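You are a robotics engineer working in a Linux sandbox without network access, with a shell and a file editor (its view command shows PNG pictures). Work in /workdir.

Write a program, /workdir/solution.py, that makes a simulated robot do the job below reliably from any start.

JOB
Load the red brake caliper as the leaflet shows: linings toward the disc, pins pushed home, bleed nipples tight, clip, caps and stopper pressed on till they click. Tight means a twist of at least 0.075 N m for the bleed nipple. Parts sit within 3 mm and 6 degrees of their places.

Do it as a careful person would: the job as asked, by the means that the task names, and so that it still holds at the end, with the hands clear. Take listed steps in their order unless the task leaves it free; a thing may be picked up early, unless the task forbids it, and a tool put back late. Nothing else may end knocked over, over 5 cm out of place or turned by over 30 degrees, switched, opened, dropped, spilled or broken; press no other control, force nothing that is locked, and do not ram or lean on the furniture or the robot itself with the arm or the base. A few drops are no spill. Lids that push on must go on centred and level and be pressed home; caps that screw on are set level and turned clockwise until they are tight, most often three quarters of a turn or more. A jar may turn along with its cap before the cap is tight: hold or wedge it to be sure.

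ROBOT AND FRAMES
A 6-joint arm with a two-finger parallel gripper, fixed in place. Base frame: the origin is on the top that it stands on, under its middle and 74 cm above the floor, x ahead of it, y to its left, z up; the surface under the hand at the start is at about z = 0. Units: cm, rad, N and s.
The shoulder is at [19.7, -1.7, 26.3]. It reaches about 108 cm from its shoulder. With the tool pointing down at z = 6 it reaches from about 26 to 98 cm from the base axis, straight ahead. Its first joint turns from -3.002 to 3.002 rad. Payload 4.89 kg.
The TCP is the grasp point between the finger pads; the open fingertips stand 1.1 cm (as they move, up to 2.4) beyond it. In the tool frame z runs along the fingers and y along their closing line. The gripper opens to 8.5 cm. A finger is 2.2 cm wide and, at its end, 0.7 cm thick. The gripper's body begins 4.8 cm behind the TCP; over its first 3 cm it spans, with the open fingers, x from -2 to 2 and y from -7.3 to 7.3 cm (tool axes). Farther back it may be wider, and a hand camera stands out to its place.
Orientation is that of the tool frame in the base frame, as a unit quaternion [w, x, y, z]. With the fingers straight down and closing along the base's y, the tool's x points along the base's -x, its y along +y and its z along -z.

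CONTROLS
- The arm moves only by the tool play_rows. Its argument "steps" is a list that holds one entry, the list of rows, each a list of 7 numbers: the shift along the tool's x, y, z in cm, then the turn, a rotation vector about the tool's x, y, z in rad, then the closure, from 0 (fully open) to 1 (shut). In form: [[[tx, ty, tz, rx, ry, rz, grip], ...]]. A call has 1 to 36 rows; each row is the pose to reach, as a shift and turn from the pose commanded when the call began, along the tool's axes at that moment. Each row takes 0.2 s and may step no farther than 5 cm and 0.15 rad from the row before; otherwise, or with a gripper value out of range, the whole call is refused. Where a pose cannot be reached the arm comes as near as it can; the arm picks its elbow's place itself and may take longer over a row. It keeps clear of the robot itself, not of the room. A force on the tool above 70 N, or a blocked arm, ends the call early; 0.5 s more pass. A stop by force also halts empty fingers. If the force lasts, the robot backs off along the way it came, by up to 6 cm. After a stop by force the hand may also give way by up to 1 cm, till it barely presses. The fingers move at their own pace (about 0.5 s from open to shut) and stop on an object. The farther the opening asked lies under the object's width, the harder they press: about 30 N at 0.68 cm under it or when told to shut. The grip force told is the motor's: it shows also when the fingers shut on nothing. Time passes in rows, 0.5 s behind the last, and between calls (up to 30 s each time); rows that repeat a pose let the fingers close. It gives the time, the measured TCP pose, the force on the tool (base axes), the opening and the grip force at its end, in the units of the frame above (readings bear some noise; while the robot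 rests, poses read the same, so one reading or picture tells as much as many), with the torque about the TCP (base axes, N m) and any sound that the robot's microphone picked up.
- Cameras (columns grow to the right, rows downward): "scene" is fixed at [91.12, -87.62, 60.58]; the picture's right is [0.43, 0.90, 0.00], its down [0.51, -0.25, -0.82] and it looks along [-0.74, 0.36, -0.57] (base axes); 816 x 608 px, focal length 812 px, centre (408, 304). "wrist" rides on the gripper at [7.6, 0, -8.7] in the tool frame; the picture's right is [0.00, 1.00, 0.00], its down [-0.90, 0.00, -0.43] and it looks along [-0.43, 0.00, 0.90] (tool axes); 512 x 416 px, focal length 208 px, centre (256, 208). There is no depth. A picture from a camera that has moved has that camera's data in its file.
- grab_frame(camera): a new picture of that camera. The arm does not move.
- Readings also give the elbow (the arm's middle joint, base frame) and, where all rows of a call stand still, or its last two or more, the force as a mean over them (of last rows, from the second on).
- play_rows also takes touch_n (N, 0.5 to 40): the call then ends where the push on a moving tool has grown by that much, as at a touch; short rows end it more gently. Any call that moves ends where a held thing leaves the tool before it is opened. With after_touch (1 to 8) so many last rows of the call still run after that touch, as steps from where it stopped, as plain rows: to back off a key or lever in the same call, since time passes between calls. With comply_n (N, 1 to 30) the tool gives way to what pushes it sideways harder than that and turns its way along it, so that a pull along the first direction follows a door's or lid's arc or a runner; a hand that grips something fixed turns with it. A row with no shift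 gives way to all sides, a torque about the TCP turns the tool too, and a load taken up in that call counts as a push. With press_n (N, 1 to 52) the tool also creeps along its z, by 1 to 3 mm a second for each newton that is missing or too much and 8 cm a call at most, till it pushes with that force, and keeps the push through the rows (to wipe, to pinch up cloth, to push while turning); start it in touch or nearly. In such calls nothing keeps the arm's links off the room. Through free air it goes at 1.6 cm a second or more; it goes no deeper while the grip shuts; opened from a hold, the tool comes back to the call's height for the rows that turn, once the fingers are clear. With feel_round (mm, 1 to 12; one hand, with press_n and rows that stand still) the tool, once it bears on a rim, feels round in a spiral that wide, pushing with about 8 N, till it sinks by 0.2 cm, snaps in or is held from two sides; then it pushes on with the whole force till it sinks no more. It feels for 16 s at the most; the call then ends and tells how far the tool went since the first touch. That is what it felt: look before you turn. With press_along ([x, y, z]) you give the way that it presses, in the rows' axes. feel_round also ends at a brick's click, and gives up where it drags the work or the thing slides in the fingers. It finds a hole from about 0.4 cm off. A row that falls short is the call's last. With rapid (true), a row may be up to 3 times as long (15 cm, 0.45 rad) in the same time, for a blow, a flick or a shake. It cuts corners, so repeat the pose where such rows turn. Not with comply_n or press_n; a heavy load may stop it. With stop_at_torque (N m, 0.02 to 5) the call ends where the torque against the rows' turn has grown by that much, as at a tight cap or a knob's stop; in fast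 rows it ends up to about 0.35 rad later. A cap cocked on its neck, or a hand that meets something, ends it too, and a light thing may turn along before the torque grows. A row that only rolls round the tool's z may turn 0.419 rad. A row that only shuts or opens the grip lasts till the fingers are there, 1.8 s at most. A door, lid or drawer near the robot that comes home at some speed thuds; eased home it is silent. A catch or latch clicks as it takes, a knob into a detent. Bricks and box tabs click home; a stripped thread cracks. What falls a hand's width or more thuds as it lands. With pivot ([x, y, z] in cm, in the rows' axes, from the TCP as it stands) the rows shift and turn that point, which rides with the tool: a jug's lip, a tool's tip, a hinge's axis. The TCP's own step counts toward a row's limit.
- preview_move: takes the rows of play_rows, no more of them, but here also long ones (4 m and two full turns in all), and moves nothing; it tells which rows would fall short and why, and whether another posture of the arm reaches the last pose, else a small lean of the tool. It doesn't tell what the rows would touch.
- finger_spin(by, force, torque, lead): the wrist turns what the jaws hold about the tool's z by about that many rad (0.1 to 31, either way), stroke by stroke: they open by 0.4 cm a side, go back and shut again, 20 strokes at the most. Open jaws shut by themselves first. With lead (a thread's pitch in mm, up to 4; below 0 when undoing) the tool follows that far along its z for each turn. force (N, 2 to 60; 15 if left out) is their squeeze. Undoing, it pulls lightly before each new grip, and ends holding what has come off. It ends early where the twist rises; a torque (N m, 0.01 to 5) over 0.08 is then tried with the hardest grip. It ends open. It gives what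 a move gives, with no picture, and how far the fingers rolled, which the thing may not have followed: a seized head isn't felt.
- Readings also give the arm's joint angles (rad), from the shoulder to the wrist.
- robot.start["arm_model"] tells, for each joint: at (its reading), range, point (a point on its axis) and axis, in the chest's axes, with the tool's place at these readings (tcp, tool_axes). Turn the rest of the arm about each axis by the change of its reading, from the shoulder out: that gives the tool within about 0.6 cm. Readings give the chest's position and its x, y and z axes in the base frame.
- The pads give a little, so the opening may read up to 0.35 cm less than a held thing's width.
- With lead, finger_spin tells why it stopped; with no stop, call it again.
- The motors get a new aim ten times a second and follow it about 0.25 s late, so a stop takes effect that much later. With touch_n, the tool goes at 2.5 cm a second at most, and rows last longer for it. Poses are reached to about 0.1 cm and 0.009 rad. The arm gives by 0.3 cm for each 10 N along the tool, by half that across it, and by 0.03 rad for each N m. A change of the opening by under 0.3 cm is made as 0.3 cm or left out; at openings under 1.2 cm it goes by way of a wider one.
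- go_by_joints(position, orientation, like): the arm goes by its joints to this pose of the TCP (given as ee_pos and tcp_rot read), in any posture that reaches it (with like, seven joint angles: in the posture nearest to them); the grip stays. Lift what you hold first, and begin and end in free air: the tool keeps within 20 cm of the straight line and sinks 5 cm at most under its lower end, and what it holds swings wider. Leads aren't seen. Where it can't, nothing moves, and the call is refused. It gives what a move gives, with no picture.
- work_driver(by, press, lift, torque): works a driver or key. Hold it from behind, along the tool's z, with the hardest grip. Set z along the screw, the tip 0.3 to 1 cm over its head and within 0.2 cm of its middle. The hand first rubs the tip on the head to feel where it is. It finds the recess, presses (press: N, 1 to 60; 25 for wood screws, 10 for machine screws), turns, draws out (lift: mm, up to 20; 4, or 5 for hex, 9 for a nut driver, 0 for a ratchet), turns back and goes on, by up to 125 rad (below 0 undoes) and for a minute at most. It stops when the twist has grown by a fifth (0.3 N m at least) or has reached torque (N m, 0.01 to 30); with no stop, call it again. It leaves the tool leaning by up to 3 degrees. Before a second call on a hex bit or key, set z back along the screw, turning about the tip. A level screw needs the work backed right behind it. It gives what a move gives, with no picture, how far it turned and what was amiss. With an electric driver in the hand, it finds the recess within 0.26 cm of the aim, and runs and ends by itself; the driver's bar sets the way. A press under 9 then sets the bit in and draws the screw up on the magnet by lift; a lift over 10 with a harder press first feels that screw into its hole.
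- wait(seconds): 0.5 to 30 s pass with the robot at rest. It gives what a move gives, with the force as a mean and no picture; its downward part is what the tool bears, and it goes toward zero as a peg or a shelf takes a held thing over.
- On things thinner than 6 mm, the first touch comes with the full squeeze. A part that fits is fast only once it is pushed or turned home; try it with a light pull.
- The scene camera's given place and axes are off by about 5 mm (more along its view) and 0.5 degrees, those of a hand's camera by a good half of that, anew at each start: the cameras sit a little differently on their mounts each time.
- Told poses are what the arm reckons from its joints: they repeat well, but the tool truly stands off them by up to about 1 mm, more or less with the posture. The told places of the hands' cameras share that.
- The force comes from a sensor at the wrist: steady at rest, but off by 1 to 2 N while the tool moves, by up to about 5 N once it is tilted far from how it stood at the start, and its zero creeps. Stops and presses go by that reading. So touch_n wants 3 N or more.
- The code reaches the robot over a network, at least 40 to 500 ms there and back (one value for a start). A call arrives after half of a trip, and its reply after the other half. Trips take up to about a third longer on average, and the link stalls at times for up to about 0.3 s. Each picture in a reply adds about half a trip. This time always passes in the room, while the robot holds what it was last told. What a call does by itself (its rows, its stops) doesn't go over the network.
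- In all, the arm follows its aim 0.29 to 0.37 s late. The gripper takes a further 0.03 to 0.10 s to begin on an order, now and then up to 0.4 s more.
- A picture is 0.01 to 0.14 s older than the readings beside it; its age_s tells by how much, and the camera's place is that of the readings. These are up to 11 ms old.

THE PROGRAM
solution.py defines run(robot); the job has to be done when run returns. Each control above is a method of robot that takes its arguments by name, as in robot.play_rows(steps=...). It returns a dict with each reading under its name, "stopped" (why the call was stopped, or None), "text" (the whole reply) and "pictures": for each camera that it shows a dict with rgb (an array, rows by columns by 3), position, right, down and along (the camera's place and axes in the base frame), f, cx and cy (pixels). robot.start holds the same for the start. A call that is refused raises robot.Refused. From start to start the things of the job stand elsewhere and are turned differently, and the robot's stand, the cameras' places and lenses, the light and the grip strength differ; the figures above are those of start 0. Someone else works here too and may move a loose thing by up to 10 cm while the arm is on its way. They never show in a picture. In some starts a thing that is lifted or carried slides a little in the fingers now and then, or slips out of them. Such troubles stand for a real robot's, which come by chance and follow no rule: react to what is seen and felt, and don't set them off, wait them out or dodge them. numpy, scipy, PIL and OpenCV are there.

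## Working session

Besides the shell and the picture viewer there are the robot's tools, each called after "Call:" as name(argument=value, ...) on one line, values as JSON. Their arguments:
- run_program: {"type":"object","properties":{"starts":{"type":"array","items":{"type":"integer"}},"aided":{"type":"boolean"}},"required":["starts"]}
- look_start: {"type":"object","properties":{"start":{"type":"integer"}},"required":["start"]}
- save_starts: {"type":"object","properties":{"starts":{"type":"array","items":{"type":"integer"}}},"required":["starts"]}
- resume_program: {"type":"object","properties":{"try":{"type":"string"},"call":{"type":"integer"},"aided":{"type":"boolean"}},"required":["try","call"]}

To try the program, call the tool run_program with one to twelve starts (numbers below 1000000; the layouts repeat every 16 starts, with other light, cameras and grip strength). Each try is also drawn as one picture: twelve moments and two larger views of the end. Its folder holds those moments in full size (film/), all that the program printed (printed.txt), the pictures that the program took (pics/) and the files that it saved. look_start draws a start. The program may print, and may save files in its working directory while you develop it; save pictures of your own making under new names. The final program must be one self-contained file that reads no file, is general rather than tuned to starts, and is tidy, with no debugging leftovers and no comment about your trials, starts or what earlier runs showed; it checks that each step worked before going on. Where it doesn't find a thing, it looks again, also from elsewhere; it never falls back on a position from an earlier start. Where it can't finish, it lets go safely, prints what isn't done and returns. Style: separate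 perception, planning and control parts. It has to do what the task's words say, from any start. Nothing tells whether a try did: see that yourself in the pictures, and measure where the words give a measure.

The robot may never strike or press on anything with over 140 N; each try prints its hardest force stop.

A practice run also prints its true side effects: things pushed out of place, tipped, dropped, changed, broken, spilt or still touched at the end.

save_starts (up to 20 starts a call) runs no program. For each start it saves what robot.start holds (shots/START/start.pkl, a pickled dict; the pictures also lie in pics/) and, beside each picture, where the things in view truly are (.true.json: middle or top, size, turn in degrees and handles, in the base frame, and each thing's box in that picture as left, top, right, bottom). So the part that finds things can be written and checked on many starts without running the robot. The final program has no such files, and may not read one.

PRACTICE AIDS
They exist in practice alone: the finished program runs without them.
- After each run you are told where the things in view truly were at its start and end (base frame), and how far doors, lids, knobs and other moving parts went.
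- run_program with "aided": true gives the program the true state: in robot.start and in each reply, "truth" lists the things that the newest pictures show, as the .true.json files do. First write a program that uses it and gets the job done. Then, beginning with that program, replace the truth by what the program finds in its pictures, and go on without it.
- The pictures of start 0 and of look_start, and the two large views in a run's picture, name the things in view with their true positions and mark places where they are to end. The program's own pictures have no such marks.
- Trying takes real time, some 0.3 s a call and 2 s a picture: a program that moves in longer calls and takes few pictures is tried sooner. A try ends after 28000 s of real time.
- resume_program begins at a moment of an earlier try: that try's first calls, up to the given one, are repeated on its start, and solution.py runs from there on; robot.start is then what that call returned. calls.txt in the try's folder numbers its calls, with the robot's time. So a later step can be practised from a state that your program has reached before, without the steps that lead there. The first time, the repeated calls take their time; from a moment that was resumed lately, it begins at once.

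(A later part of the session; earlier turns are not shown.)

```bash
cd /workdir; cat src/30_view.py src/34_parts.py src/38_world.py
```

```text
# ======================================================================================
# Perception
# ======================================================================================

@dataclass(eq=False)
class Body:
    """A shape at a place."""
    shape: Shape
    pose: np.ndarray


class View:
    """One picture and the pose of the camera that took it."""

    def __init__(self, picture, hand=(), mount=np.eye(4), table=None):
        axes = np.transpose([picture[name] for name in ("right", "down", "along")])
        self.told = rigid(Rotation.from_matrix(axes).as_matrix(), picture["position"])
        self.camera = self.told @ mount
        self.rgb, self.hand, self.table = picture["rgb"], list(hand), table
        self.focal, self.centre = picture["f"], np.array([picture["cx"], picture["cy"]]) - 0.5
        self.size = np.array(self.rgb.shape[1::-1])

    def window(self, centre, radius):
        """The piece of the picture around a point, or None if that is out of sight."""
        pixel, depth = self.project(centre)
        if depth < 2 or not self.shows(pixel):
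            return None
        half = radius * self.focal / depth * length(self.rays(pixel)) + 8
        low = np.maximum(pixel - half, 0).astype(int)
        piece = copy.copy(self)
        piece.rgb = self.rgb[low[1]:int(pixel[1] + half), low[0]:int(pixel[0] + half)]
        piece.centre, piece.size = self.centre - low, np.array(piece.rgb.shape[1::-1])
        piece.pixels_per_cm = self.focal / depth
        return piece

    def shrunk(self, factor):
        """A coarser copy of a window whose expectation is known."""
        small = copy.copy(self)
        for name in ("rgb", "tone", "depth", "material"):
            way = cv2.INTER_AREA if name in ("rgb", "tone") else cv2.INTER_NEAREST_EXACT
            setattr(small, name, cv2.resize(getattr(self, name), None, None, factor, factor, way))
        small.focal, small.centre = self.focal * factor, (self.centre + 0.5) * factor - 0.5
        small.size = np.array(small.rgb.shape[1::-1])
        return small

    def project(self, points):
        """Pixels and depths of points."""
        local = (points - origin(self.camera)) @ self.camera[:3, :3]
        depth = local[..., 2]
        return local[..., :2] / np.maximum(depth, 0.1)[..., None] * self.focal + self.centre, depth

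    def shows(self, pixels, border=0):
        return ((pixels >= border) & (pixels <= self.size - 1 - border)).all(-1)

    def rays(self, pixels):
        """Directions through pixels, scaled to a depth of one."""
        flat = (pixels - self.centre) / self.focal
        return rotate(self.camera, np.concatenate([flat, np.ones_like(flat[..., :1])], -1))

    def render(self, bodies):
        """The depth and the material that each pixel should show."""
        slopes = [((np.arange(n) - c) / self.focal).astype(np.float32)
                  for n, c in zip(self.size, self.centre)]
        upward = self.camera[2, :3].astype(np.float32)
        fall = -(upward[0] * slopes[0] + upward[1] * slopes[1][:, None] + upward[2])
        depth = np.float32(self.camera[2, 3]) / np.maximum(fall, 1e-3)
        material = np.full(depth.shape, TABLE, np.uint8)
        for body in bodies:
            local = inverse(self.camera) @ body.pose
            for solid in body.shape.solids:
                pixels, depths = self.project(transform(body.pose, solid.corners))
                low = np.clip(np.floor(pixels.min(0)), 0, self.size).astype(int)
                high = np.clip(np.ceil(pixels.max(0)) + 1, 0, self.size).astype(int)
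                normals = rotate(local, solid.planes[:, :3])
                gaps = solid.planes[:, 3] - normals @ origin(local)
                if depths.max() < 1 or gaps.max() < 0 or (high <= low).any():
                    continue
                cols, rows = slice(low[0], high[0]), slice(low[1], high[1])
                near, far = np.zeros_like(depth[rows, cols]), depth[rows, cols].copy()
                for (a, b, c), gap in zip(normals.astype(np.float32), gaps.astype(np.float32)):
                    approach = -(a * slopes[0][cols] + (b * slopes[1][rows, None] + c))
                    if gap > 0:
                        np.maximum(near, gap / np.maximum(approach, 1e-6), out=near)
                    else:
                        np.minimum(far, gap / np.minimum(approach, -1e-6), out=far)
                hit = near < far
                depth[rows, cols][hit], material[rows, cols][hit] = near[hit], solid.material
        return depth, material

    def expect(self, bodies):
        """Notes what the picture should show, with the hand in front of it."""
        self.depth, self.material = self.render(self.hand + bodies)
        hand = np.where(self.material == HAND, self.depth, np.inf)
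        self.depth = np.minimum(self.depth, cv2.erode(hand, np.ones((5, 5), np.uint8)))
        smooth = cv2.GaussianBlur(np.float32(self.rgb), (0, 0), 0.6)
        grey = smooth.mean(-1, keepdims=True)
        self.tone = grey + 2.5 * cv2.GaussianBlur(smooth - grey, (0, 0), 0.6)
        return self


# Per material, the mean and the spread of three logarithms taken relative to the table:
# brightness, red over green, and green over blue.
COLOURS = {TABLE: ((0, 0, 0), (0.25, 0.025, 0.022)),
           RED: ((-0.75, 0.8, 0), (0.5, 0.28, 0.07)),
           PLATE: ((-0.8, 0.08, -0.09), (0.38, 0.05, 0.035)),
           WOOD: ((-0.3, 0.19, 0.12), (0.42, 0.03, 0.035)),
           PAPER: ((0.3, 0.07, -0.09), (0.25, 0.025, 0.04)),
           BLUE: ((-0.8, -0.22, -0.38), (0.4, 0.11, 0.1)),
           LINING: ((-0.4, 0.1, -0.05), (0.33, 0.025, 0.025)),
           STEEL: ((-0.1, 0.07, -0.08), (0.5, 0.04, 0.06)),
           MIRROR: ((-0.4, 0.11, 0), (0.4, 0.05, 0.06)),
           SPRING: ((-0.65, 0.06, -0.1), (0.28, 0.025, 0.03)),
           BRASS: ((-0.35, 0.3, 0.68), (0.38, 0.06, 0.14)),
           RUBBER: ((-1.05, 0.06, -0.1), (0.27, 0.03, 0.03)),
           YELLOW: ((-0.1, 0.245, 1.0), (0.33, 0.035, 0.2)),
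           HAND: ((-1.0, 0.06, -0.04), (0.55, 0.05, 0.06))}


def table_colour(views, bench):
    """The colour of the table round the bench, in pictures whose expectation is known."""
    spots = transform(bench, np.mgrid[-30:31, -20:15, :1].reshape(3, -1).T)
    colours = []
    for view in views:
        pixels = view.project(spots)[0]
        cols, rows = pixels[view.shows(pixels)].astype(int).T
        colours.append(view.rgb[rows, cols][view.material[rows, cols] == TABLE])
    return np.median(np.concatenate(colours), 0)


def evidence(view, materials):
    """Per material and pixel, from -1 to 1: is it that material rather than the expected one?"""
    smooth = cv2.GaussianBlur(np.float32(view.rgb), (0, 0), 0.8)
    red, green, blue = cv2.split(np.log(smooth / np.float32(view.table) + 0.08))
    hues = (red + green + blue) / 3, red - green, green - blue

    def likeness(material):
        return -sum(((hue - mean) / spread) ** 2 / 2 + float(np.log(spread))
                    for hue, mean, spread in zip(hues, *COLOURS[material]))

    rival = np.zeros_like(red)
    for other in np.unique(view.material):
        near = cv2.dilate(np.uint8(view.material == other), np.ones((5, 5), np.uint8))
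        rival = np.maximum(rival, near * likeness(other))
    return [np.clip((likeness(material) - rival) / 3, -1, 1) for material in materials]


def grain(image, blur):
    """How clearly each pixel lies on an edge, times the cosine and sine of twice its heading."""
    dx, dy = (cv2.Sobel(image, -1, k, 1 - k, scale=1 / 8) for k in (1, 0))
    noise = 0.16 * (image.mean(-1) + 10)
    xx, yy, xy = (cv2.GaussianBlur(dot(a, b), (0, 0), 0.7) for a, b in ((dx, dx), (dy, dy), (dx, dy)))
    strength = np.sqrt(xx + yy)
    ridge = (strength / (cv2.dilate(strength, np.ones((5, 5), np.uint8)) + 1e-3)) ** 2
    return [cv2.GaussianBlur(part * ridge / (xx + yy + noise), (0, 0), blur)
            for part in (yy - xx, -2 * xy)]


@lru_cache(maxsize=None)
def outlooks(shape):
    """A thinned set of skin and edge samples, and from which directions each is in sight."""
    steps = np.arange(0.5, 150)
    rise, round_ = 1 - steps / 75, steps * 2.399963
    directions = np.c_[np.sqrt(1 - rise ** 2)[:, None] * np.c_[np.cos(round_), np.sin(round_)], rise]
    skin = shape.skin[np.linspace(0, len(shape.skin) - 1, 200).astype(int)]
    sights = [np.array([~self_hidden(shape, 20 * direction, rows[:, :3]) for direction in directions])
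              for rows in (skin, shape.edges)]
    return directions, skin, *sights


class Clues:
    """Tells how well a shape at each of many poses would explain one picture."""

    def __init__(self, window, shape):
        view = window.shrunk(min(40 / (shape.radius * window.pixels_per_cm), 1))
        self.window, self.view, self.shape = window, view, shape
        self.directions, self.skin, self.skin_seen, self.edges_seen = outlooks(shape)
        self.materials = np.unique(self.skin[:, 6]).astype(int)
        self.colours = [cv2.merge([cv2.GaussianBlur(layer, (0, 0), 0.8), view.depth])
                        for layer in evidence(view, self.materials)]
        self.grain = cv2.merge(grain(view.tone, 0.8) + [view.depth])

    def _project(self, local, points):
        x, y, z = np.moveaxis(np.float32(local[:, :3] @ np.c_[points, np.ones(len(points))].T), 1, 0)
        scale = np.float32(self.view.focal) / np.maximum(z, 1)
        return x * scale + float(self.view.centre[0]), y * scale + float(self.view.centre[1]), z

    def weigh(self, poses):
        """Per pose: the colour evidence, the area in sight, the edge evidence, their length."""
        local = inverse(self.view.camera) @ poses
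        eyes = origin(inverse(local))
        side = np.argmax(eyes @ self.directions.T, 1)

        def facing(rows, k):
            return np.float32(eyes @ rows[:, k:k + 3].T - dot(rows[:, :3], rows[:, k:k + 3]))

        agree = area = 0
        for material, image in zip(self.materials, self.colours):
            own = self.skin[:, 6] == material
            x, y, z = self._project(local, self.skin[own, :3])
            found = cv2.remap(image, x, y, cv2.INTER_LINEAR)
            size = (np.maximum(facing(self.skin[own], 3), 0) / np.maximum(z, 1) ** 3
                    * (found[..., 1] > z - 0.4) * self.skin_seen[:, own][side])
            agree, area = agree + dot(size, found[..., 0]), area + size.sum(1)
        patch = (self.view.focal * self.shape.spacing) ** 2 * len(self.shape.skin) / len(self.skin)
        edges = self.shape.edges
        x, y, z = self._project(local, edges[:, :3])
        dx, dy, _ = self._project(local, edges[:, :3] + edges[:, 3:6] * edges[:, 12:13])
        dx, dy, found = dx - x, dy - y, cv2.remap(self.grain, x, y, cv2.INTER_LINEAR)
        first, second = facing(edges, 6) > 0, facing(edges, 9) > 0
        drawn = (((first != second) | (first & (edges[:, 13] > 0)))
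                 & (found[..., 2] > z - 0.4) & self.edges_seen[side])
        span = np.hypot(dx, dy) + 1e-6
        match = (found[..., 0] * (dx * dx - dy * dy) + found[..., 1] * 2 * dx * dy) / span
        return np.stack([agree * patch, area * patch, dot(match, drawn), dot(span, drawn)], -1)


def merit(clues, poses):
    """The support for each pose in all pictures, in pixels, and the most that it could get."""
    agree, area, match, span = sum(clue.weigh(poses) for clue in clues).T
    worth = 1.2 * np.sqrt(area.mean() / len(clues)) ** 0.7
    return agree + worth * (match - 0.15 * span), area + worth * 0.5 * span + 150


def refine(clues, pose, spread):
    """A pose drawn onto the edges in the pictures, first in their coarse copies."""
    body = Body(clues[0].shape, pose)
    polish(body, [([clue.view for clue in clues], 3)]
           + [([clue.window for clue in clues], reach) for reach in (3, 2, 2)], spread)
    return body.pose


def best_views(views, centre, radius, bodies, count, share=0.5):
    """Windows round a point in the nearest pictures that show more than a share of the place."""
    windows = []
    for view in sorted(views, key=lambda view: length(origin(view.camera) - centre)):
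        window = view.window(centre, radius)
        if window and len(windows) < count:
            pixels, depths = window.project(centre + 0.5 * np.r_[np.eye(3), -np.eye(3)[:2]])
            if (sample(window.expect(bodies).depth, pixels) > depths - 0.5).mean() > share:
                windows.append(window)
    return windows


def lying_poses(shape, terrain, centre, scatter, count, dice):
    """Random ways in which a shape may have come to rest near a point."""
    sides = np.r_[turn(X, circle(4)), turn(Y, np.array([-90, 90]) * DEG)]
    lean = dice.normal(size=(count, 3)) * dice.choice([0.03, 0.1, 0.5], (count, 1))
    poses = (twist(np.c_[centre + scatter * dice.normal(size=(count, 3)), lean])
             @ turn(Z, dice.uniform(0, 2 * np.pi, count)) @ sides[dice.integers(6, size=count)])
    poses[:, 2, 3] -= terrain.above(transform(poses, shape.feet), terrain.narrowed).min(1)
    return poses


def climb(shape, rate, poses, stride):
    """A few good poses, reached by random steps from the best of many."""
    dice, scores = np.random.default_rng(0), rate(poses)
    for count, size in zip((32, 32, 16, 16, 8, 8, 8, 4, 4, 4), np.geomspace(stride, 0.04, 10)):
        kept = distinct(shape, poses[np.argsort(-scores)], count)
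        sizes = size * np.r_[1, 1, 0.5, np.full(3, 1.5 / shape.radius)] * shape.radius ** 0.4
        steps = dice.normal(size=(len(kept), 400 // count, 6)) * sizes
        steps *= dice.random(steps.shape) < 0.6
        steps[:, 0] = 0
        tried = nudge(kept[:, None], steps)
        rated = rate(tried.reshape(-1, 4, 4)).reshape(len(kept), -1)
        poses, scores = tried[np.arange(len(kept)), rated.argmax(1)], rated.max(1)
    return poses


def variants(shape, pose):
    """Poses that are easily mistaken for a given one: slid along its axes, or turned over."""
    slides = np.linspace(-0.8, 0.8, 33)[:, None, None] * shape.radius * np.eye(3)
    flips = np.array([np.eye(4), *(turn(axis, np.pi) for axis in np.eye(3))])
    return (pose @ flips[:, None] @ shift(slides.reshape(-1, 3))).reshape(-1, 4, 4)


def locate(shape, windows, terrain, seeds, known):
    """The pose that best explains the pictures, and its rating, up to 1."""
    clues = [Clues(window, shape) for window in windows]
    spread = np.diag([0.2] * 3 + [0.1] * 3) ** 2

    def rate(poses):
        support, most = merit(clues, poses)
        feet = transform(poses, shape.feet)
        sunk = np.maximum(-terrain.above(feet, terrain.narrowed).min(1) - 0.05, 0)
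        afloat = np.maximum(terrain.above(feet, terrain.widened[2]).min(1) - 0.05, 0)
        doubt = 0.5 * np.minimum(sunk, 1.5) + 0.2 * np.minimum(afloat, 1)
        if shape is SHIM:
            doubt += 0.5 * on_edge(poses, terrain.bench)
        return support - most.mean() * doubt

    def best(poses):
        poses = np.array([refine(clues, pose, spread) for pose in poses])
        return poses[rate(poses).argmax()]

    seeds = np.concatenate([seeds, *(variants(shape, pose) for pose in known)])
    pose = best([*climb(shape, rate, seeds, 0.3), *known])
    pose = best([*climb(shape, rate, variants(shape, pose), 0.12), pose])
    return pose, rate(pose[None])[0] / merit(clues, pose[None])[1][0]


def on_edge(shims, bench):
    """From 0 to 1: how far each pose of a shim stands on edge where no slot would hold it."""
    local = inverse(bench) @ shims
    across, along = np.abs(local[:, 0, 3] - RACK_X), local[:, 1, 3, None] - SHIM_SLOTS
    slotted = (across < 5) & (np.abs(along).min(1) < 0.6) & (np.abs(local[:, 1, 1]) > 0.98)
    return ~slotted * np.clip((0.45 - np.abs(local[:, 2, 1])) / 0.25, 0, 1)


def distinct(shape, poses, count):
    """The first poses of a list, leaving out those that nearly repeat an earlier one."""
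    marks = np.c_[origin(poses) / shape.radius, poses[:, :3, 2]]
    if not shape.round:
        marks = np.c_[marks, poses[:, :3, 1]]
    free, kept = np.ones(len(poses), bool), []
    while free.any() and len(kept) < count:
        kept.append(free.argmax())
        free &= length(marks - marks[kept[-1]]) > 0.45
    return poses[kept]


def right_way_round(cap, windows):
    """Turns a cap's pose so that its open end is where the pictures show a dark middle."""
    vote = 0
    for view in windows:
        facing = unit(origin(view.camera) - origin(cap)) @ cap[:3, 2]
        middle, rim = (np.median(sample(view.tone.mean(-1), view.project(transform(
            cap, ring(0.72 * np.sign(facing) * Z, Z, radius)))[0])) + 3 for radius in (0.15, 0.56))
        vote += (abs(facing) > 0.25) * facing * np.log(middle / rim / 0.62)
    return cap if vote >= 0 else cap @ turn(X, np.pi)


def sightings(shape, views, bodies, terrain, count):
    """The spots on the bench where most pictures agree on a part's colours."""
    cell = 0.3
    grid = np.moveaxis(np.mgrid[-34:34.5:cell, -28:30:cell, :1], 0, -1)[:, :, 0]
    spots = transform(bodies[0].pose, grid)
    spots[..., 2] -= terrain.above(spots, terrain.height)
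    allowed = np.ones(spots.shape[:2], bool)
    for leaflet in (body for body in bodies if body.shape is LEAFLET):
        across, behind, _ = np.moveaxis(transform(inverse(leaflet.pose), spots), -1, 0)
        allowed = behind < np.clip(np.abs(across) - 21.5, 0, 8) - 0.3
    allowed &= (np.abs(grid[..., 0]) < 31) | (grid[..., 1] < 16)
    spots = spots + np.array([0.3, 0.9])[:, None, None, None] * Z
    votes, weights = 0, 0.3
    for view in views:
        view = copy.copy(view).expect(bodies)
        pixels, depths = view.project(spots)
        seen = view.shows(pixels, 2) & (sample(view.depth, pixels) > depths - 0.3)
        weight = seen * np.minimum(25 / np.maximum(depths, 1), 2)
        colours = np.max(evidence(view, [solid.material for solid in shape.solids]), 0)
        votes, weights = votes + weight * sample(colours, pixels), weights + weight
    support = np.maximum((votes / weights).max(0) + 0.3, 0) ** 2 * allowed * (weights[0] > 1)
    support = ndimage.gaussian_filter(support, 0.3 * shape.radius / cell) * allowed
    peaks = support * (support == ndimage.maximum_filter(support, int(1.5 * shape.radius / cell)))
    order = np.argsort(-peaks, axis=None)[:count]
    return spots[1].reshape(-1, 3)[order[peaks.ravel()[order] > 0.04]]


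def examine(shape, views, bodies, terrain, spot, scatter, known=()):
    """The best fit of a part near a spot, and its rating."""
    windows = best_views(views, spot, shape.radius + 2.5 * scatter + 0.5, bodies, 4)
    if not windows:
        return None, 0
    seeds = lying_poses(shape, terrain, spot, scatter, 2500, np.random.default_rng(0))
    pose, rating = locate(shape, windows, terrain, seeds, known)
    return (right_way_round(pose, windows) if shape is CAP else pose), rating


class Part:
    """A part, its last known pose if it has been seen, its seat and the way into that."""

    def __init__(self, kind):
        self.kind, self.shape = kind, kind.shape
        self.pose = self.seat = self.way = None
        self.fast = False       # whether it was felt to go home

    def gap(self):
        """How far the part stands before its seat; infinite if it is not on its way in."""
        if self.pose is None:
            return np.inf
        offset = origin(self.seat - self.pose)
        gap = dot(offset, self.way)
        turns = inverse(self.seat) @ self.pose @ self.kind.symmetries
        if (length(offset - gap * self.way) > 0.35 or not -0.35 < gap < self.kind.entry - 0.15
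                or length(untwist(turns)[:, 3:]).min() > 16 * DEG):
            return np.inf
        return gap


def best_fit(shape, windows, poses, spread):
    """The pose out of many that best explains the pictures, drawn onto them, and its rating."""
    clues = [Clues(window, shape) for window in windows]
    pose = refine(clues, poses[merit(clues, poses)[0].argmax()], spread)
    support, most = merit(clues, pose[None])
    return pose, support[0] / most[0]


def looseness(pose, slack, *motions):
    """The covariance of a pose that is a little loose all round and freer in some motions."""
    spread = np.diag([slack] * 3 + [slack / 3] * 3) ** 2
    for pivot, glide, axis in motions:
        motion = np.r_[glide + np.cross(axis, origin(pose) - pivot), axis]
        spread += np.outer(motion, motion)
    return spread


class World:
    """What is known of the bench, of the parts and of the cameras."""

    def __init__(self, bench):
        self.mount, self.table, self.overview = np.eye(4), None, None
        self.parts = [Part(kind) for kind in KINDS for _ in kind.seats]
        self.place_bench(bench)

    def place_bench(self, pose):
        """Expects the larger parts in their racks and the leaflet anywhere behind the caliper."""
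        self.bench, self.leaflet = Body(BENCH, pose), Body(LEAFLET_ZONE, pose)
        for kind in KINDS:
            for part, seat in zip(self.of(kind), kind.seats):
                part.seat, part.way = pose @ seat, rotate(pose, kind.way)
            for part, store in zip(self.of(kind), kind.stores):
                part.pose = pose @ store

    def of(self, kind):
        return [part for part in self.parts if part.kind is kind]

    def bodies(self, without=None):
        return [self.bench, self.leaflet] + [part for part in self.parts
                                             if part is not without and part.pose is not None]

    def terrain(self, without=None):
        return Terrain(self.bench.pose, self.bodies(without))

    def learn_bench(self, views):
        """Fits the bench and the wrist camera, and notes the table's colour. Rates the fit."""
        self.mount, agreement = calibrate(views, self.bench, self.bodies()[2:])
        self.place_bench(self.bench.pose)
        self.table = table_colour(views, self.bench.pose)
        for view in views:
            view.table = self.table
        return agreement

    def learn_scene(self, view, seen_at):
        """Fits the scene camera to the known bench, which its picture shows near a pose."""
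        view.camera = shift(origin(self.bench.pose - seen_at)) @ view.camera
        for reach in (6, 4, 3, 2, 2):
            seen = Body(BENCH, self.bench.pose)
            polish(seen, [([view.expect(self.bodies())], reach)],
                   np.diag([0.5] * 3 + [0.004] * 3) ** 2)
            view.camera = self.bench.pose @ inverse(seen.pose) @ view.camera
        view.table, self.overview = table_colour([view], self.bench.pose), view

    def candidates(self, part, views, count):
        """Poses at which the pictures may show a part, the likeliest first, and their ratings."""
        bodies, terrain, shape = self.bodies(part), self.terrain(part), part.shape
        fits = [examine(shape, views, bodies, terrain, spot, 0.25 * shape.radius)
                for spot in sightings(shape, views, bodies, terrain, count)]
        return sorted((fit for fit in fits if fit[1] > 0.1), key=lambda fit: -fit[1])

    def fit_lying(self, part, views):
        """A part's pose near its last one, and a rating."""
        return examine(part.shape, views, self.bodies(part), self.terrain(part), origin(part.pose),
                       0.25 * part.shape.radius, [part.pose])

    def fit_in_place(self, part, views, poses):
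        """The best of some poses of a part, and a rating; none if it is out of sight."""
        windows = best_views(views, origin(poses[0]), part.shape.radius + np.ptp(
            origin(poses), axis=0).max() + 1, self.bodies(part), 4, share=-1)
        if not windows:
            return poses[0], None
        return best_fit(part.shape, windows, poses, looseness(poses[0], 0.12))

    def fit_seated(self, part, views):
        """A part's pose on the way into its seat, and a rating."""
        gaps = np.arange(-0.1, part.kind.entry, 0.1)[:, None, None]
        rolls = turn(Z, np.arange(0, 60 if part.shape is NIPPLE else 1, 10) * DEG)
        poses = shift(-gaps * part.way) @ part.seat @ rolls
        return self.fit_in_place(part, views, poses.reshape(-1, 4, 4))

    def fit_held(self, part, views, tool, width):
        """The pose of the part in the hand, which may have slid or swung, and a rating."""
        pads = tool @ shift(0, 0, fingertip(width) - 0.5)
        windows = [view.window(origin(pads @ shift(0, 0, 0.5)), 2 * part.shape.radius + 1.5)
                   for view in views]
        windows = [window.expect(self.bodies(part)) for window in windows if window]
        (x, y, z), still = pads[:3, :3].T, np.zeros(3)
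        spread = looseness(part.pose, 0.015, (still, 0.06 * x, still), (still, 0.06 * z, still),
                           (origin(pads), still, 0.02 * y))
        poses = part.pose @ turn(Z, np.array([0, 30] if part.shape is NIPPLE else [0]) * DEG)
        steady = best_fit(part.shape, windows, poses, spread)
        slides = np.mgrid[-0.9:1:0.15, :1, -0.9:1:0.15, :1, -0.36:0.37:0.03, :1].reshape(6, -1).T
        poses = (pads @ twist(slides) @ inverse(pads))[:, None] @ poses
        slid = best_fit(part.shape, windows, poses.reshape(-1, 4, 4), spread)
        return slid if slid[1] > steady[1] + 0.06 else steady
```

```bash
cd /workdir; cat dev/trace.py dev/lg.sh dev/sm.sh dev/ed.py build.sh; cat dev/vf.py | head -60
```

```text
_NAMES={'pad':'caliper pad','shim':'pad shim','pin':'pad pin','clip':'spring clip','bleed nipple':'bleed nipple','cap':'dust cap','stopper':'port stopper'}
_R=None; _W=None; _fits=None; _TB=None
def print(*a):
    log('!!',_R.n,*a)
def _b3(p): return origin(inverse(_W.bench.pose)@p)
def _truth(part,pose):
    c=[t for t in _R.truth or [] if t['name']==_NAMES[part.kind.name]]
    if not c or _TB is None or pose is None: return ''
    d=[origin(inverse(_TB)@shift(t['centre']))-_b3(pose) for t in c]; i=np.argmin(length(np.array(d)))
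    return f'truth-est {d[i]} t{c[i].get("tilt",0)}'
def _wrap(cls,name,after):
    f=getattr(cls,name)
    def g(self,*a,**k):
        try: o=f(self,*a,**k)
        except Trouble as e:
            if cls is not Hand: log(' ',_R.n,name,'raised',e)
            raise
        after(self,o,*a,**k); return o
    setattr(cls,name,g)
def _state(w): return dict(bench=w.bench.pose,leaf=w.leaflet.pose,mount=w.mount,table=w.table,scene=w.overview and (inverse(w.overview.told)@w.overview.camera,w.overview.table),parts=[p.pose for p in w.parts])
def _fit(name):
    def after(w,o,part,views,*a):
        ids=[v.id for v in (views if isinstance(views,list) else [views])]
        _pk.dump((name,_R.n,_state(w),w.parts.index(part),ids,a,o),_fits); _fits.flush()
        if name=='candidates': log(' ',_R.n,name,part.kind.name,*['%s %.2f'%(_b3(p).round(1),r) for p,r in o[:4]]); return
        if o[0] is None: log(' ',_R.n,name,None); return
        d=untwist(inverse(part.pose)@o[0]) if part.pose is not None else np.zeros(6)
        log(' ',_R.n,name,part.kind.name,_b3(o[0]),'z',(inverse(w.bench.pose)@o[0])[:3,2],'r=%s'%(o[1] and round(float(o[1]),2)),'moved %.2f %.0fdeg'%(length(d[:3]),length(d[3:] if part.kind.turns<3 else d[3:5])/DEG),_truth(part,o[0]))
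    _wrap(World,name,after)
for _n in('candidates','fit_lying','fit_in_place','fit_held'): _fit(_n)
def _viewed(s,v): v.id=_R.n
_wrap(Scout,'view',_viewed)
def _learned(w,o,views):
    global _W,_TB
    _W=w; log('bench',origin(w.bench.pose),'agree %.2f'%o,len(views),'mount',untwist(w.mount))
    pins=[t for t in _R.start.get('truth') or [] if t['name']=='pad pin']
    if pins:
        B=turn(Z,pins[0]['yaw']*DEG); O=np.mean(np.unique([t['centre'] for t in pins],axis=0),0)-B[:3,:3]@[16.81,6.4,0]; O[2]=0; _TB=shift(O)@B
_wrap(World,'learn_bench',_learned)
def _hs(h): return '%s F%s w%.2f'%(_b3(h.pose) if _W else '',(h.force-h.unloaded).round(1),h.opening)
_wrap(Hand,'advance',lambda h,o,goal,*a:o or log('   ',_R.n,'blocked %.2f before'%length(origin(goal-h.pose)),_hs(h)))
_wrap(Hand,'press',lambda h,o,*a:log('   ',_R.n,'press',_b3(o),'clicks',h.clicks))
_wrap(Hand,'spin',lambda h,o,*a:log('   ',_R.n,'spin',o,_hs(h),h.stopped))
_wrap(Hand,'play',lambda h,o,*a,**k:(h.short and log('   ',_R.n,'SHORT',_hs(h),[v[:150] for k,v in _R.last.items() if k.startswith('out of')]),_R.last.get('heard') and log('   ',_R.n,'heard',_R.last['heard'])))
_wrap(GripPlanner,'grasp',lambda p,g,*a:log(' ',_R.n,'grasp',g and '%s tilt %.0f w%.1f o%.1f'%(_b3(g.tool),tilt(g.tool)/DEG,g.width,g.opening),'stages' if p.stages else ''))
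_wrap(GripPlanner,'place',lambda p,o,g,*a:log(' ',_R.n,'place',o and '%s gap %s tilt %.0f'%(_b3(o.pose),o.gap,tilt(o.pose@inverse(g.held))/DEG),'w%.2f'%_R.last['opening']))
_wrap(Fitting,'carry_out',lambda f,o:log('HOME',f.kind.name,_R.n,'t=%.0f'%_R.last['clock'],'gap %.2f'%f.part.gap()))
_wrap(Fitting,'poke',lambda f,o,t:log(' ',_R.n,'poke',_b3(t),f.part.fast,'gap %.2f'%f.part.gap()))
_wrap(Scout,'survey',lambda s,o:log('surveyed',_R.n,'t=%.0f'%_R.last['clock'],'leaflet',untwist(inverse(_W.bench.pose)@_W.leaflet.pose)[[0,1,5]]))
_wrap(Fitting,'check_hold',lambda f,o:f.kind.shape is SHIM and _TB is not None and (_R.grab_frame(camera='scene'),log('  ',_R.n,'HOLD',_truth(f.part,f.part.pose))))
_wrap(Scout,'side_view',_viewed)
_run=run
def run(robot):
    global _R,_fits
    _R=Rec(robot); _fits=open('fits.pkl','wb')
    try: _run(_R)
    except Exception:
        import traceback; log('CRASH',traceback.format_exc())
    log('END',_R.n,'t=%.0f'%_R.last['clock'],'cpu %.0f'%_t.process_time())
#!/bin/bash
# lg.sh start from to : log lines by call number
f=$(ls -d /workdir/runs/*_start$1 | tail -1)/log.txt; [[ $1 == *_* ]] && f=/workdir/runs/$1/log.txt
awk -v a=$2 -v b=$3 '{n=($1=="!!"||$1=="END"||$1=="surveyed")?$2:($1=="HOME"?($3+0?$3:$4):$1)} (n+0>=a && n+0<=b) || /CRASH|File|Error/' $f | sed -E 's/ +/ /g; s/\[ /[/g; s/ \]/]/g; s/truth-est/te/; s/fit_//; s/moved /mv/' | cut -c1-${4:-150}
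#!/bin/bash
# sm.sh NNN [width]: one line per start
for d in $(ls -d /workdir/runs/$1_start* | sort -t t -k4 -V); do echo "== ${d##*start}: $(grep -h '^!!\|^HOME\|^END\|^CRASH' $d/log.txt | sed -E 's/^HOME (bleed )?([a-z]{3})[a-z]* ([0-9]+).*/\U\2\E\3/; s/^!! ([0-9]+) [a-z ]*: /\1:/; s/it slipped out of the fingers/SLIP/; s/found no way to take it/noway/; s/it has been moved/moved/; s/the fingers //; s/ t=.*//' | cut -c1-40 | tr '\n' ' ' | cut -c1-${2:-600})"; done
"""sub(file, old, new): exact single replacement in src"""
def sub(f,a,b):
    import glob
    f=glob.glob(f'/workdir/src/{f}*')[0] if '/' not in f else f
    s=open(f).read(); assert s.count(a)==1,(f,s.count(a),a[:60]); open(f,'w').write(s.replace(a,b))
def between(f,a,b,new):
    import glob
    f=glob.glob(f'/workdir/src/{f}*')[0] if '/' not in f else f
    s=open(f).read(); assert s.count(a)==1,(f,s.count(a),a[:60]); i=s.index(a); j=s.index(b,i+1) if b else len(s); open(f,'w').write(s[:i]+new+s[j:])
#!/bin/bash
cd /workdir; if [ "$1" = final ]; then cat src/*.py > solution.py; else cat src/*.py dev/rec.py dev/trace.py $1 > solution.py; fi; python3 -m pyflakes solution.py 2>/dev/null; python3 -c "import ast;ast.parse(open('/workdir/solution.py').read())"
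"""vf.py run:call[:name] ... -> crops of fits with overlay and evidence"""
from dv import *
ims=[]; T={}
for a in sys.argv[1:]:
    run,n,*name=a.split(':'); run=run if 'start' in run else sorted(glob.glob(f'/workdir/runs/*_start{run}'))[-1].split('/')[-1]
    if run not in T: T={run:Try(run)}
    name={'h':'fit_held','p':'fit_in_place','l':'fit_lying'}[(name or 'l')[0]]
    w,p,V,args,o=T[run].case(int(n),name); pose=o[0] if o[0] is not None else p.pose; r=p.shape.radius*1.2+.6
    for v in V[:3]:
        v.expect(w.bodies(p))
        ims+=[label(crop(v,origin(pose),r,250),a[-14:]),crop(v,origin(pose),r,250,[Body(p.shape,pose)],img=evim(v,p.shape)//3+bgr(v.rgb)//2)]
show(ims,6)
```

```bash
cd /workdir; dev/lg.sh 0 190 315 170 | head -150
```

```text
 192 lying pin [14.96 6.41 2.42] z [0.02 -1. -0.03] r=0.42 mv0.13 3deg te [0.08 -0.01 -0.12] t90
 192 grasp [15.04 2.1 4.29] tilt 2 w1.2 o2.6 
 195 in_place pin [14.98 6.42 2.42] z [0.01 -1. -0.04] r=0.38 mv0.02 1deg te [0.07 -0.02 -0.12] t90
 201 held pin [14.93 6.38 4.92] z [0.02 -1. -0.03] r=0.26 mv0.02 0deg te [0.04 -0.05 -0.12] t90
 201 place [-2.4 -0.8 7.7] gap 0.4 tilt 0 w1.22
 204 held pin [-2.43 -8.75 9.08] z [0. -1. 0.01] r=0.36 mv0.06 1deg te [0.08 0.01 -0.08] t88
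 216 blocked 0.59 before [-2.43 -6.09 9.44] F[1.2 1.4 -0.4] w0.00
 220 press [-2.43 -6.05 9.44] clicks 0
 221 poke [-2.4 -6.1 9.42] True gap 0.00
HOME pin 222 t=458 gap 0.00
 229 lying pin [18.56 6.37 2.13] z [0. -1. 0.03] r=0.5 mv0.18 2deg te [0.02 0.03 0.17] t90
 229 grasp [18.57 2.17 4.25] tilt 2 w1.2 o2.6 
 232 in_place pin [18.51 6.36 2.12] z [0.01 -1. 0.03] r=0.44 mv0.06 1deg te [0.07 0.04 0.18] t90
 238 held pin [18.55 5.61 5.13] z [-0. -1. -0.01] r=0.3 mv0.88 2deg te [0.03 0.79 -0.33] t90
 238 place [2.4 -1.4 7.7] gap 1 tilt 2 w1.18
 241 held pin [2.38 -8.67 9.15] z [-0. -1. 0.] r=0.38 mv0.02 0deg te [0.01 0.72 -0.35] t89
 247 blocked 0.29 before [2.36 -5. 9.58] F[2. 3.8 6.9] w1.18
 256 poke raised it is not in its seat
!! 256 pin: it is not in its seat
 274 candidates pin [1.3 -1.6 8.4] 0.40
 280 lying pin [1.27 -1.65 8.48] z [-0.02 -0.9 -0.44] r=0.5 mv0.07 2deg te [0.05 -0.01 -0.08] t115
 280 in_place pin [2.36 -0.52 7.75] z [-0.01 -1. 0.02] r=-0.53 mv1.68 33deg te [-1.04 -1.14 0.65] t115
 280 grasp [1.17 -5.92 8.85] tilt 11 w1.2 o2.6 
 283 in_place pin [1.23 -1.65 8.47] z [-0.01 -0.9 -0.44] r=0.43 mv0.04 1deg te [0.09 -0.01 -0.07] t115
 289 held pin [1.3 -1.6 10.91] z [-0.02 -0.9 -0.43] r=0.37 mv0.04 0deg te [0.03 -0.06 -0.11] t115
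 289 place [2.4 -1.4 7.7] gap 1 tilt 15 w1.22
 292 held pin [2.44 -8.68 9.19] z [0. -1. -0.01] r=0.47 mv0.03 0deg te [0.02 -0.05 0.01] t90
 304 blocked 0.62 before [2.38 -6.12 9.4] F[0.7 0.9 -0.5] w0.00
 308 press [2.38 -6.08 9.41] clicks 0
 309 poke [2.4 -6.1 9.42] True gap 0.00
HOME pin 310 t=630 gap 0.00
```

```bash
cd /workdir; dev/lg.sh 0 311 900 140 | awk 'NR<=120'
```

```text
 317 lying clip [31.11 -4.49 0.91] z [-0.01 -0. 1.] r=0.67 mv0.05 2deg te [0.05 0.01 -0.01] t0
 317 grasp [30.63 -4.06 3.61] tilt 15 w1.8 o3.2 
 320 in_place clip [31.1 -4.51 0.89] z [-0. -0.02 1.] r=0.6 mv0.03 1deg te [0.07 0.03 0.01] t0
 325 held clip [31.13 -4.56 3.35] z [0.11 -0.13 0.99] r=0.64 mv0.11 10deg te [-0.04 0. 0.15] t0
 325 place [0. 0. 8.3] gap 0 tilt 25 w1.79
 327 held clip [-0.02 0.17 11.11] z [0. -0.24 0.97] r=0.42 mv0.23 14deg te [0. -0.2 0.09] t10
 327 place [0. 0. 8.6] gap 0.3 tilt 39 w1.79
 329 held clip [0.01 -0.05 11.01] z [0. 0.01 1.] r=0.39 mv0.05 0deg te [-0.03 -0.13 0.19] t24
 341 lying clip [-0.05 -0.42 8.23] z [-0. 0.02 1.] r=0.43 mv0.51 1deg te [0.03 -0.04 -0.03] t0
 341 in_place clip [-0.05 0.04 8.22] z [-0. 0. 1.] r=0.06 mv0.38 0deg te [0.03 -0.5 -0.02] t0
 341 grasp [-0.06 -0.37 11.02] tilt 1 w1.8 o3.2 
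 344 in_place clip [-0.08 -0.4 8.22] z [-0.01 0.01 1.] r=0.33 mv0.04 0deg te [0.06 -0.06 -0.02] t0
 349 held clip [-0.06 -0.43 10.74] z [-0. 0.01 1.] r=0.25 mv0.00 0deg te [-0.03 0.05 -0.04] t0
 349 place [0. 0. 8.3] gap 0 tilt 0 w1.79
 351 held clip [0.01 -0.07 10.94] z [0. 0. 1.] r=0.3 mv0.01 0deg te [-0.03 0.04 -0.04] t0
 359 heard snap
 360 press [-0. 0.03 11.03] clicks 1
 369 lying clip [-0.03 -0.01 8.27] z [-0. 0.01 1.] r=0.39 mv0.04 180deg te [0.01 -0.03 0.03] t0
 369 in_place clip [-0.02 -0.01 8.28] z [-0. 0. 1.] r=0.37 mv0.04 0deg te [0. -0.03 0.02] t0
HOME clip 369 t=722 gap -0.02
 375 lying bleed nipple [30.2 4.12 0.74] z [-0.81 0.59 0.03] r=0.64 mv0.04 1deg te [-0.03 0.02 -0.04] t90
 375 grasp [29.08 4.93 2.72] tilt 43 w1.6 o3.0 
 379 in_place bleed nipple [30.21 4.13 0.74] z [-0.81 0.58 0.03] r=0.47 mv0.02 0deg te [-0.04 0.01 -0.04] t90
 384 held bleed nipple [30.41 3.92 3.05] z [-0.77 0.56 0.32] r=0.51 mv0.33 17deg te [-0.23 0.22 0.15] t90
 384 place [5.5 3.7 8.15] gap 0.35 tilt 28 w1.60
 386 held bleed nipple [5.49 3.76 10.01] z [-0.06 -0.23 0.97] r=0.63 mv0.73 14deg te [0.01 0.02 1.09] t19
 386 place [5.5 3.7 8.15] gap 0.35 tilt 42 w1.60
 388 held bleed nipple [5.48 3.69 10.7] z [0. 0. 1.] r=0.62 mv0.02 0deg te [-0.05 0.31 1.1] t5
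 399 lying bleed nipple [6.72 2.53 8.5] z [-0.02 0.19 -0.98] r=-0.2 mv1.72 174deg te [4.15 -3.42 -7.8] t90
 399 in_place bleed nipple [5.5 3.7 7.99] z [-0.02 -0. 1.] r=-0.45 mv0.15 1deg te [5.37 -4.58 -7.29] t90
 407 candidates bleed nipple [10.9 -1. 0.7] 0.27
 413 lying bleed nipple [10.91 -0.98 0.79] z [-0.85 0.53 0.] r=0.66 mv0.09 2deg te [-0.04 0.1 -0.09] t90
 413 grasp [11.24 -1.19 2.87] tilt 30 w1.6 o2.3 stages
 417 in_place bleed nipple [10.91 -0.97 0.79] z [-0.85 0.52 -0.01] r=0.38 mv0.01 0deg te [-0.04 0.09 -0.09] t90
 422 held bleed nipple [11.53 -1.34 3.32] z [-0.79 0.5 -0.35] r=0.51 mv0.71 21deg te [-0.59 0.38 -0.12] t90
 422 place None w1.60
 422 place None w1.60
!! 422 bleed nipple: found no place for it
 431 lying bleed nipple [10.91 -0.98 0.73] z [-0.86 0.5 0.06] r=0.57 mv2.69 29deg te [0.03 0.02 -0.03] t90
 431 grasp [10.94 -0.99 3.03] tilt 19 w1.6 o2.3 stages
 434 in_place bleed nipple [10.93 -0.98 0.74] z [-0.86 0.5 0.06] r=0.52 mv0.03 0deg te [0.01 0.03 -0.04] t90
 439 held bleed nipple [10.93 -0.95 3.24] z [-0.86 0.5 0.06] r=0.24 mv0.01 0deg te [0.01 -0. -0.04] t90
 439 place [5. -15. 0.81] gap None tilt 15 w1.60
 441 held bleed nipple [5.07 -14.98 3.44] z [-0.71 -0.7 -0.] r=0.42 mv0.01 0deg te [-0. -0.04 -0.04] t93
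 453 lying bleed nipple [5.01 -14.99 0.75] z [-0.71 -0.7 0.02] r=0.67 mv0.09 1deg te [-0.01 0.04 -0.05] t90
 453 grasp [4.06 -15.94 2.38] tilt 59 w1.6 o3.0 
 457 in_place bleed nipple [4.98 -14.98 0.74] z [-0.71 -0.7 0.02] r=0.48 mv0.04 0deg te [0.02 0.02 -0.04] t90
 462 held bleed nipple [5.13 -14.96 2.86] z [-0.71 -0.7 0.05] r=0.39 mv0.41 2deg te [-0.06 -0.07 0.34] t90
 462 place [5.5 3.7 8.15] gap 0.35 tilt 28 w1.60
 464 held bleed nipple [5.5 3.66 10.81] z [0. 0. 1.] r=0.11 mv0.05 0deg te [-0. 0.41 0.19] t3
 469 blocked 0.40 before [5.43 5.68 10.06] F[-0.2 0.4 0.9] w1.60
 474 blocked 0.42 before [5.45 5.76 10.08] F[0.2 0.3 0.2] w1.60
 479 blocked 0.38 before [5.52 5.72 10.04] F[-0.1 0. 1.] w1.60
 484 blocked 0.37 before [5.58 5.62 10.03] F[-0.4 0. 1.] w1.60
 489 blocked 0.22 before [5.47 5.43 9.86] F[1.1 3.5 1.6] w1.60
 498 lying bleed nipple [5.68 3.6 8.71] z [0.05 -0.06 1.] r=0.32 mv0.43 7deg te [-0.18 0.04 -0.61] t0
 498 in_place bleed nipple [5.47 3.68 8.09] z [0.01 -0. 1.] r=0.6 mv0.35 1deg te [0.03 -0.04 0.01] t0
 503 spin (False, 6.283) [5.52 3.73 10.08] F[-0.4 0.6 0.6] w2.20 None
 505 spin (False, 6.283) [5.49 3.71 9.97] F[-1.1 0.7 0.5] w2.20 None
 507 spin (True, 5.411) [5.53 3.71 9.97] F[-1.1 0.1 0.2] w2.20 the twist at the wrist rose to the torque asked for
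 509 spin (True, 1.065) [5.49 3.71 10.05] F[-1.2 0.5 0.3] w2.20 the twist at the wrist rose to the torque asked for
 511 spin (True, 3.351) [5.49 3.73 10.08] F[-0.9 0.6 1.4] w2.20 the twist at the wrist rose to the torque asked for
 513 spin (True, 0.017) [5.5 3.73 10.09] F[-1.4 0.6 1.1] w2.43 the twist at the wrist rose to the torque asked for
 521 lying bleed nipple [5.49 3.67 8.7] z [-0.19 -0.07 0.98] r=0.22 mv0.61 13deg te [0.01 -0.03 -0.9] t0
 521 in_place bleed nipple [5.49 3.71 7.77] z [0. -0.01 1.] r=0.55 mv0.33 1deg te [0.01 -0.07 0.03] t0
HOME bleed nipple 521 t=1133 gap -0.03
 527 lying bleed nipple [25.67 -5.05 0.76] z [0.81 -0.58 0.04] r=0.59 mv0.06 3deg te [0.05 0.06 -0.06] t90
 527 grasp [27.02 -6.01 2.83] tilt 3 w0.7 o2.1 stages
 531 in_place bleed nipple [25.69 -5.08 0.78] z [0.81 -0.58 0.04] r=0.56 mv0.05 0deg te [0.03 0.1 -0.08] t90
 536 held bleed nipple [25.72 -5.09 3.26] z [0.81 -0.58 0.04] r=0.45 mv0.04 0deg te [0. -0.04 -0.06] t90
 536 place [5. -15. 0.81] gap None tilt 0 w0.68
 539 held bleed nipple [4.99 -15.01 3.5] z [-0.71 -0.71 0.] r=0.43 mv0.01 0deg te [0.01 -0.09 -0.1] t92
 551 lying bleed nipple [5. -14.97 0.79] z [-0.71 -0.7 0.03] r=0.63 mv0.03 3deg te [-0. 0.02 -0.09] t90
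 551 grasp [4.05 -15.9 2.43] tilt 58 w1.6 o3.0 
 554 in_place bleed nipple [4.97 -14.99 0.77] z [-0.71 -0.7 0.03] r=0.49 mv0.04 0deg te [0.03 0.03 -0.07] t90
 559 held bleed nipple [5.12 -14.84 2.66] z [-0.71 -0.7 -0.] r=0.42 mv0.65 2deg te [-0.12 -0.12 0.54] t90
 559 place [5.5 -3.7 8.15] gap 0.35 tilt 32 w1.60
 561 held bleed nipple [5.45 -3.66 10.76] z [0. 0. 1.] r=0.14 mv0.03 0deg te [0.26 0.44 0.24] t0
 566 blocked 0.34 before [6.69 -1.77 9.94] F[-0.5 -0.5 0.8] w1.60
 571 blocked 0.33 before [6.63 -1.58 9.93] F[-0.1 -0.1 0.5] w1.60
 576 blocked 0.33 before [6.79 -1.71 9.93] F[-0.3 -0.8 1.1] w1.60
 581 blocked 0.34 before [6.7 -1.83 9.94] F[-0.8 -0.5 0.7] w1.60
 586 blocked 0.33 before [6.62 -1.84 9.93] F[-1.1 -0.4 0.5] w1.60
 591 blocked 0.34 before [6.49 -1.78 9.94] F[-0.3 0.1 0.2] w1.60
 596 blocked 0.34 before [6.56 -1.64 9.94] F[-0.1 0.2 0.7] w1.60
 601 blocked 0.34 before [6.6 -1.49 9.94] F[-0.1 -0.6 0.4] w1.60
 606 blocked 0.33 before [6.8 -1.52 9.93] F[0. 0.1 0.8] w1.60
 611 blocked 0.34 before [6.89 -1.7 9.94] F[-0.7 -0.2 0.1] w1.60
 616 blocked 0.35 before [6.92 -1.75 9.94] F[-0.6 0.1 0.3] w1.60
 621 blocked 0.35 before [6.78 -1.9 9.95] F[-0.8 0.3 0.4] w1.60
 626 blocked 0.36 before [6.67 -1.93 9.95] F[-0.6 0.3 0.5] w1.60
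 631 blocked 0.34 before [6.45 -1.88 9.94] F[-0.4 0. 0.7] w1.60
 636 blocked 0.35 before [6.39 -1.78 9.95] F[-0.1 -0.3 0.6] w1.60
 641 blocked 0.36 before [6.45 -1.61 9.95] F[-0.3 -0.1 0.5] w1.60
 646 blocked 0.34 before [6.49 -1.46 9.93] F[-0.8 0. 0.4] w1.60
 651 blocked 0.36 before [6.64 -1.25 9.95] F[0. -0.4 0.1] w1.60
 656 blocked 0.35 before [6.9 -1.38 9.95] F[-0.7 -0.7 0.3] w1.60
 661 blocked 0.34 before [6.98 -1.55 9.94] F[-0.8 -1.2 0.6] w1.60
 666 blocked 0.34 before [7. -1.67 9.94] F[-0.4 -0.4 0.8] w1.60
 671 blocked 0.34 before [6.99 -1.85 9.93] F[-0.7 -0.4 0.7] w1.60
 676 blocked 0.35 before [6.82 -2.03 9.95] F[-0.5 -0.6 0.9] w1.60
 681 blocked 0.19 before [6.59 -2.14 9.79] F[2.6 -2.1 1.1] w1.60
 690 lying bleed nipple [5.37 -3.7 8.71] z [-0.19 -0.01 0.98] r=0.26 mv0.54 17deg te [0.13 -0.01 -0.61] t0
 690 in_place bleed nipple [5.49 -3.71 8.09] z [-0. 0.01 1.] r=0.59 mv0.46 0deg te [0.01 -0.01 0.01] t0
 695 spin (False, 6.283) [5.53 -3.69 10.] F[-0.5 -0.4 0.3] w2.43 None
 697 spin (False, 6.283) [5.54 -3.69 9.95] F[-0.4 0.3 -0.1] w2.39 None
 699 spin (False, 6.283) [5.53 -3.68 10.08] F[0.1 0.4 0.6] w2.20 None
 701 spin (True, 0.157) [5.51 -3.68 10.17] F[-0.1 -0.2 0.1] w2.20 the twist at the wrist rose to the torque asked for
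 708 lying bleed nipple [5.48 -3.71 8.74] z [-0.21 -0.09 0.97] r=0.21 mv0.65 20deg te [0.01 0. -0.94] t0
 708 in_place bleed nipple [5.5 -3.7 7.8] z [-0. 0. 1.] r=0.56 mv0.29 0deg te [-0.01 -0.01 0.] t0
HOME bleed nipple 708 t=1517 gap -0.00
 714 lying cap [2.82 14.29 0.73] z [-0.02 -0.01 1.] r=0.85 mv0.07 5deg te [0.06 0.03 0.07] t0
 714 grasp [2.79 14.27 2.72] tilt 1 w1.4 o2.8 
 718 in_place cap [2.83 14.31 0.72] z [-0.02 -0.01 1.] r=0.71 mv0.02 0deg te [0.05 0.01 0.08] t0
 723 held cap [2.85 14.29 3.2] z [-0.01 -0.01 1.] r=0.28 mv0.02 0deg te [0.03 0.03 0.2] t0
 723 place [5.5 3.7 9.1] gap 0 tilt 0 w0.99
 725 held cap [5.5 3.71 12.06] z [0. 0. 1.] r=0.27 mv0.03 0deg te [-0.01 -0.07 0.14] t1
 731 heard snap
 732 press [5.5 3.65 11.03] clicks 2
 741 lying cap [5.48 3.69 9.04] z [0.01 -0. 1.] r=0.71 mv0.07 1deg te [0.02 -0.05 0.06] t0
```

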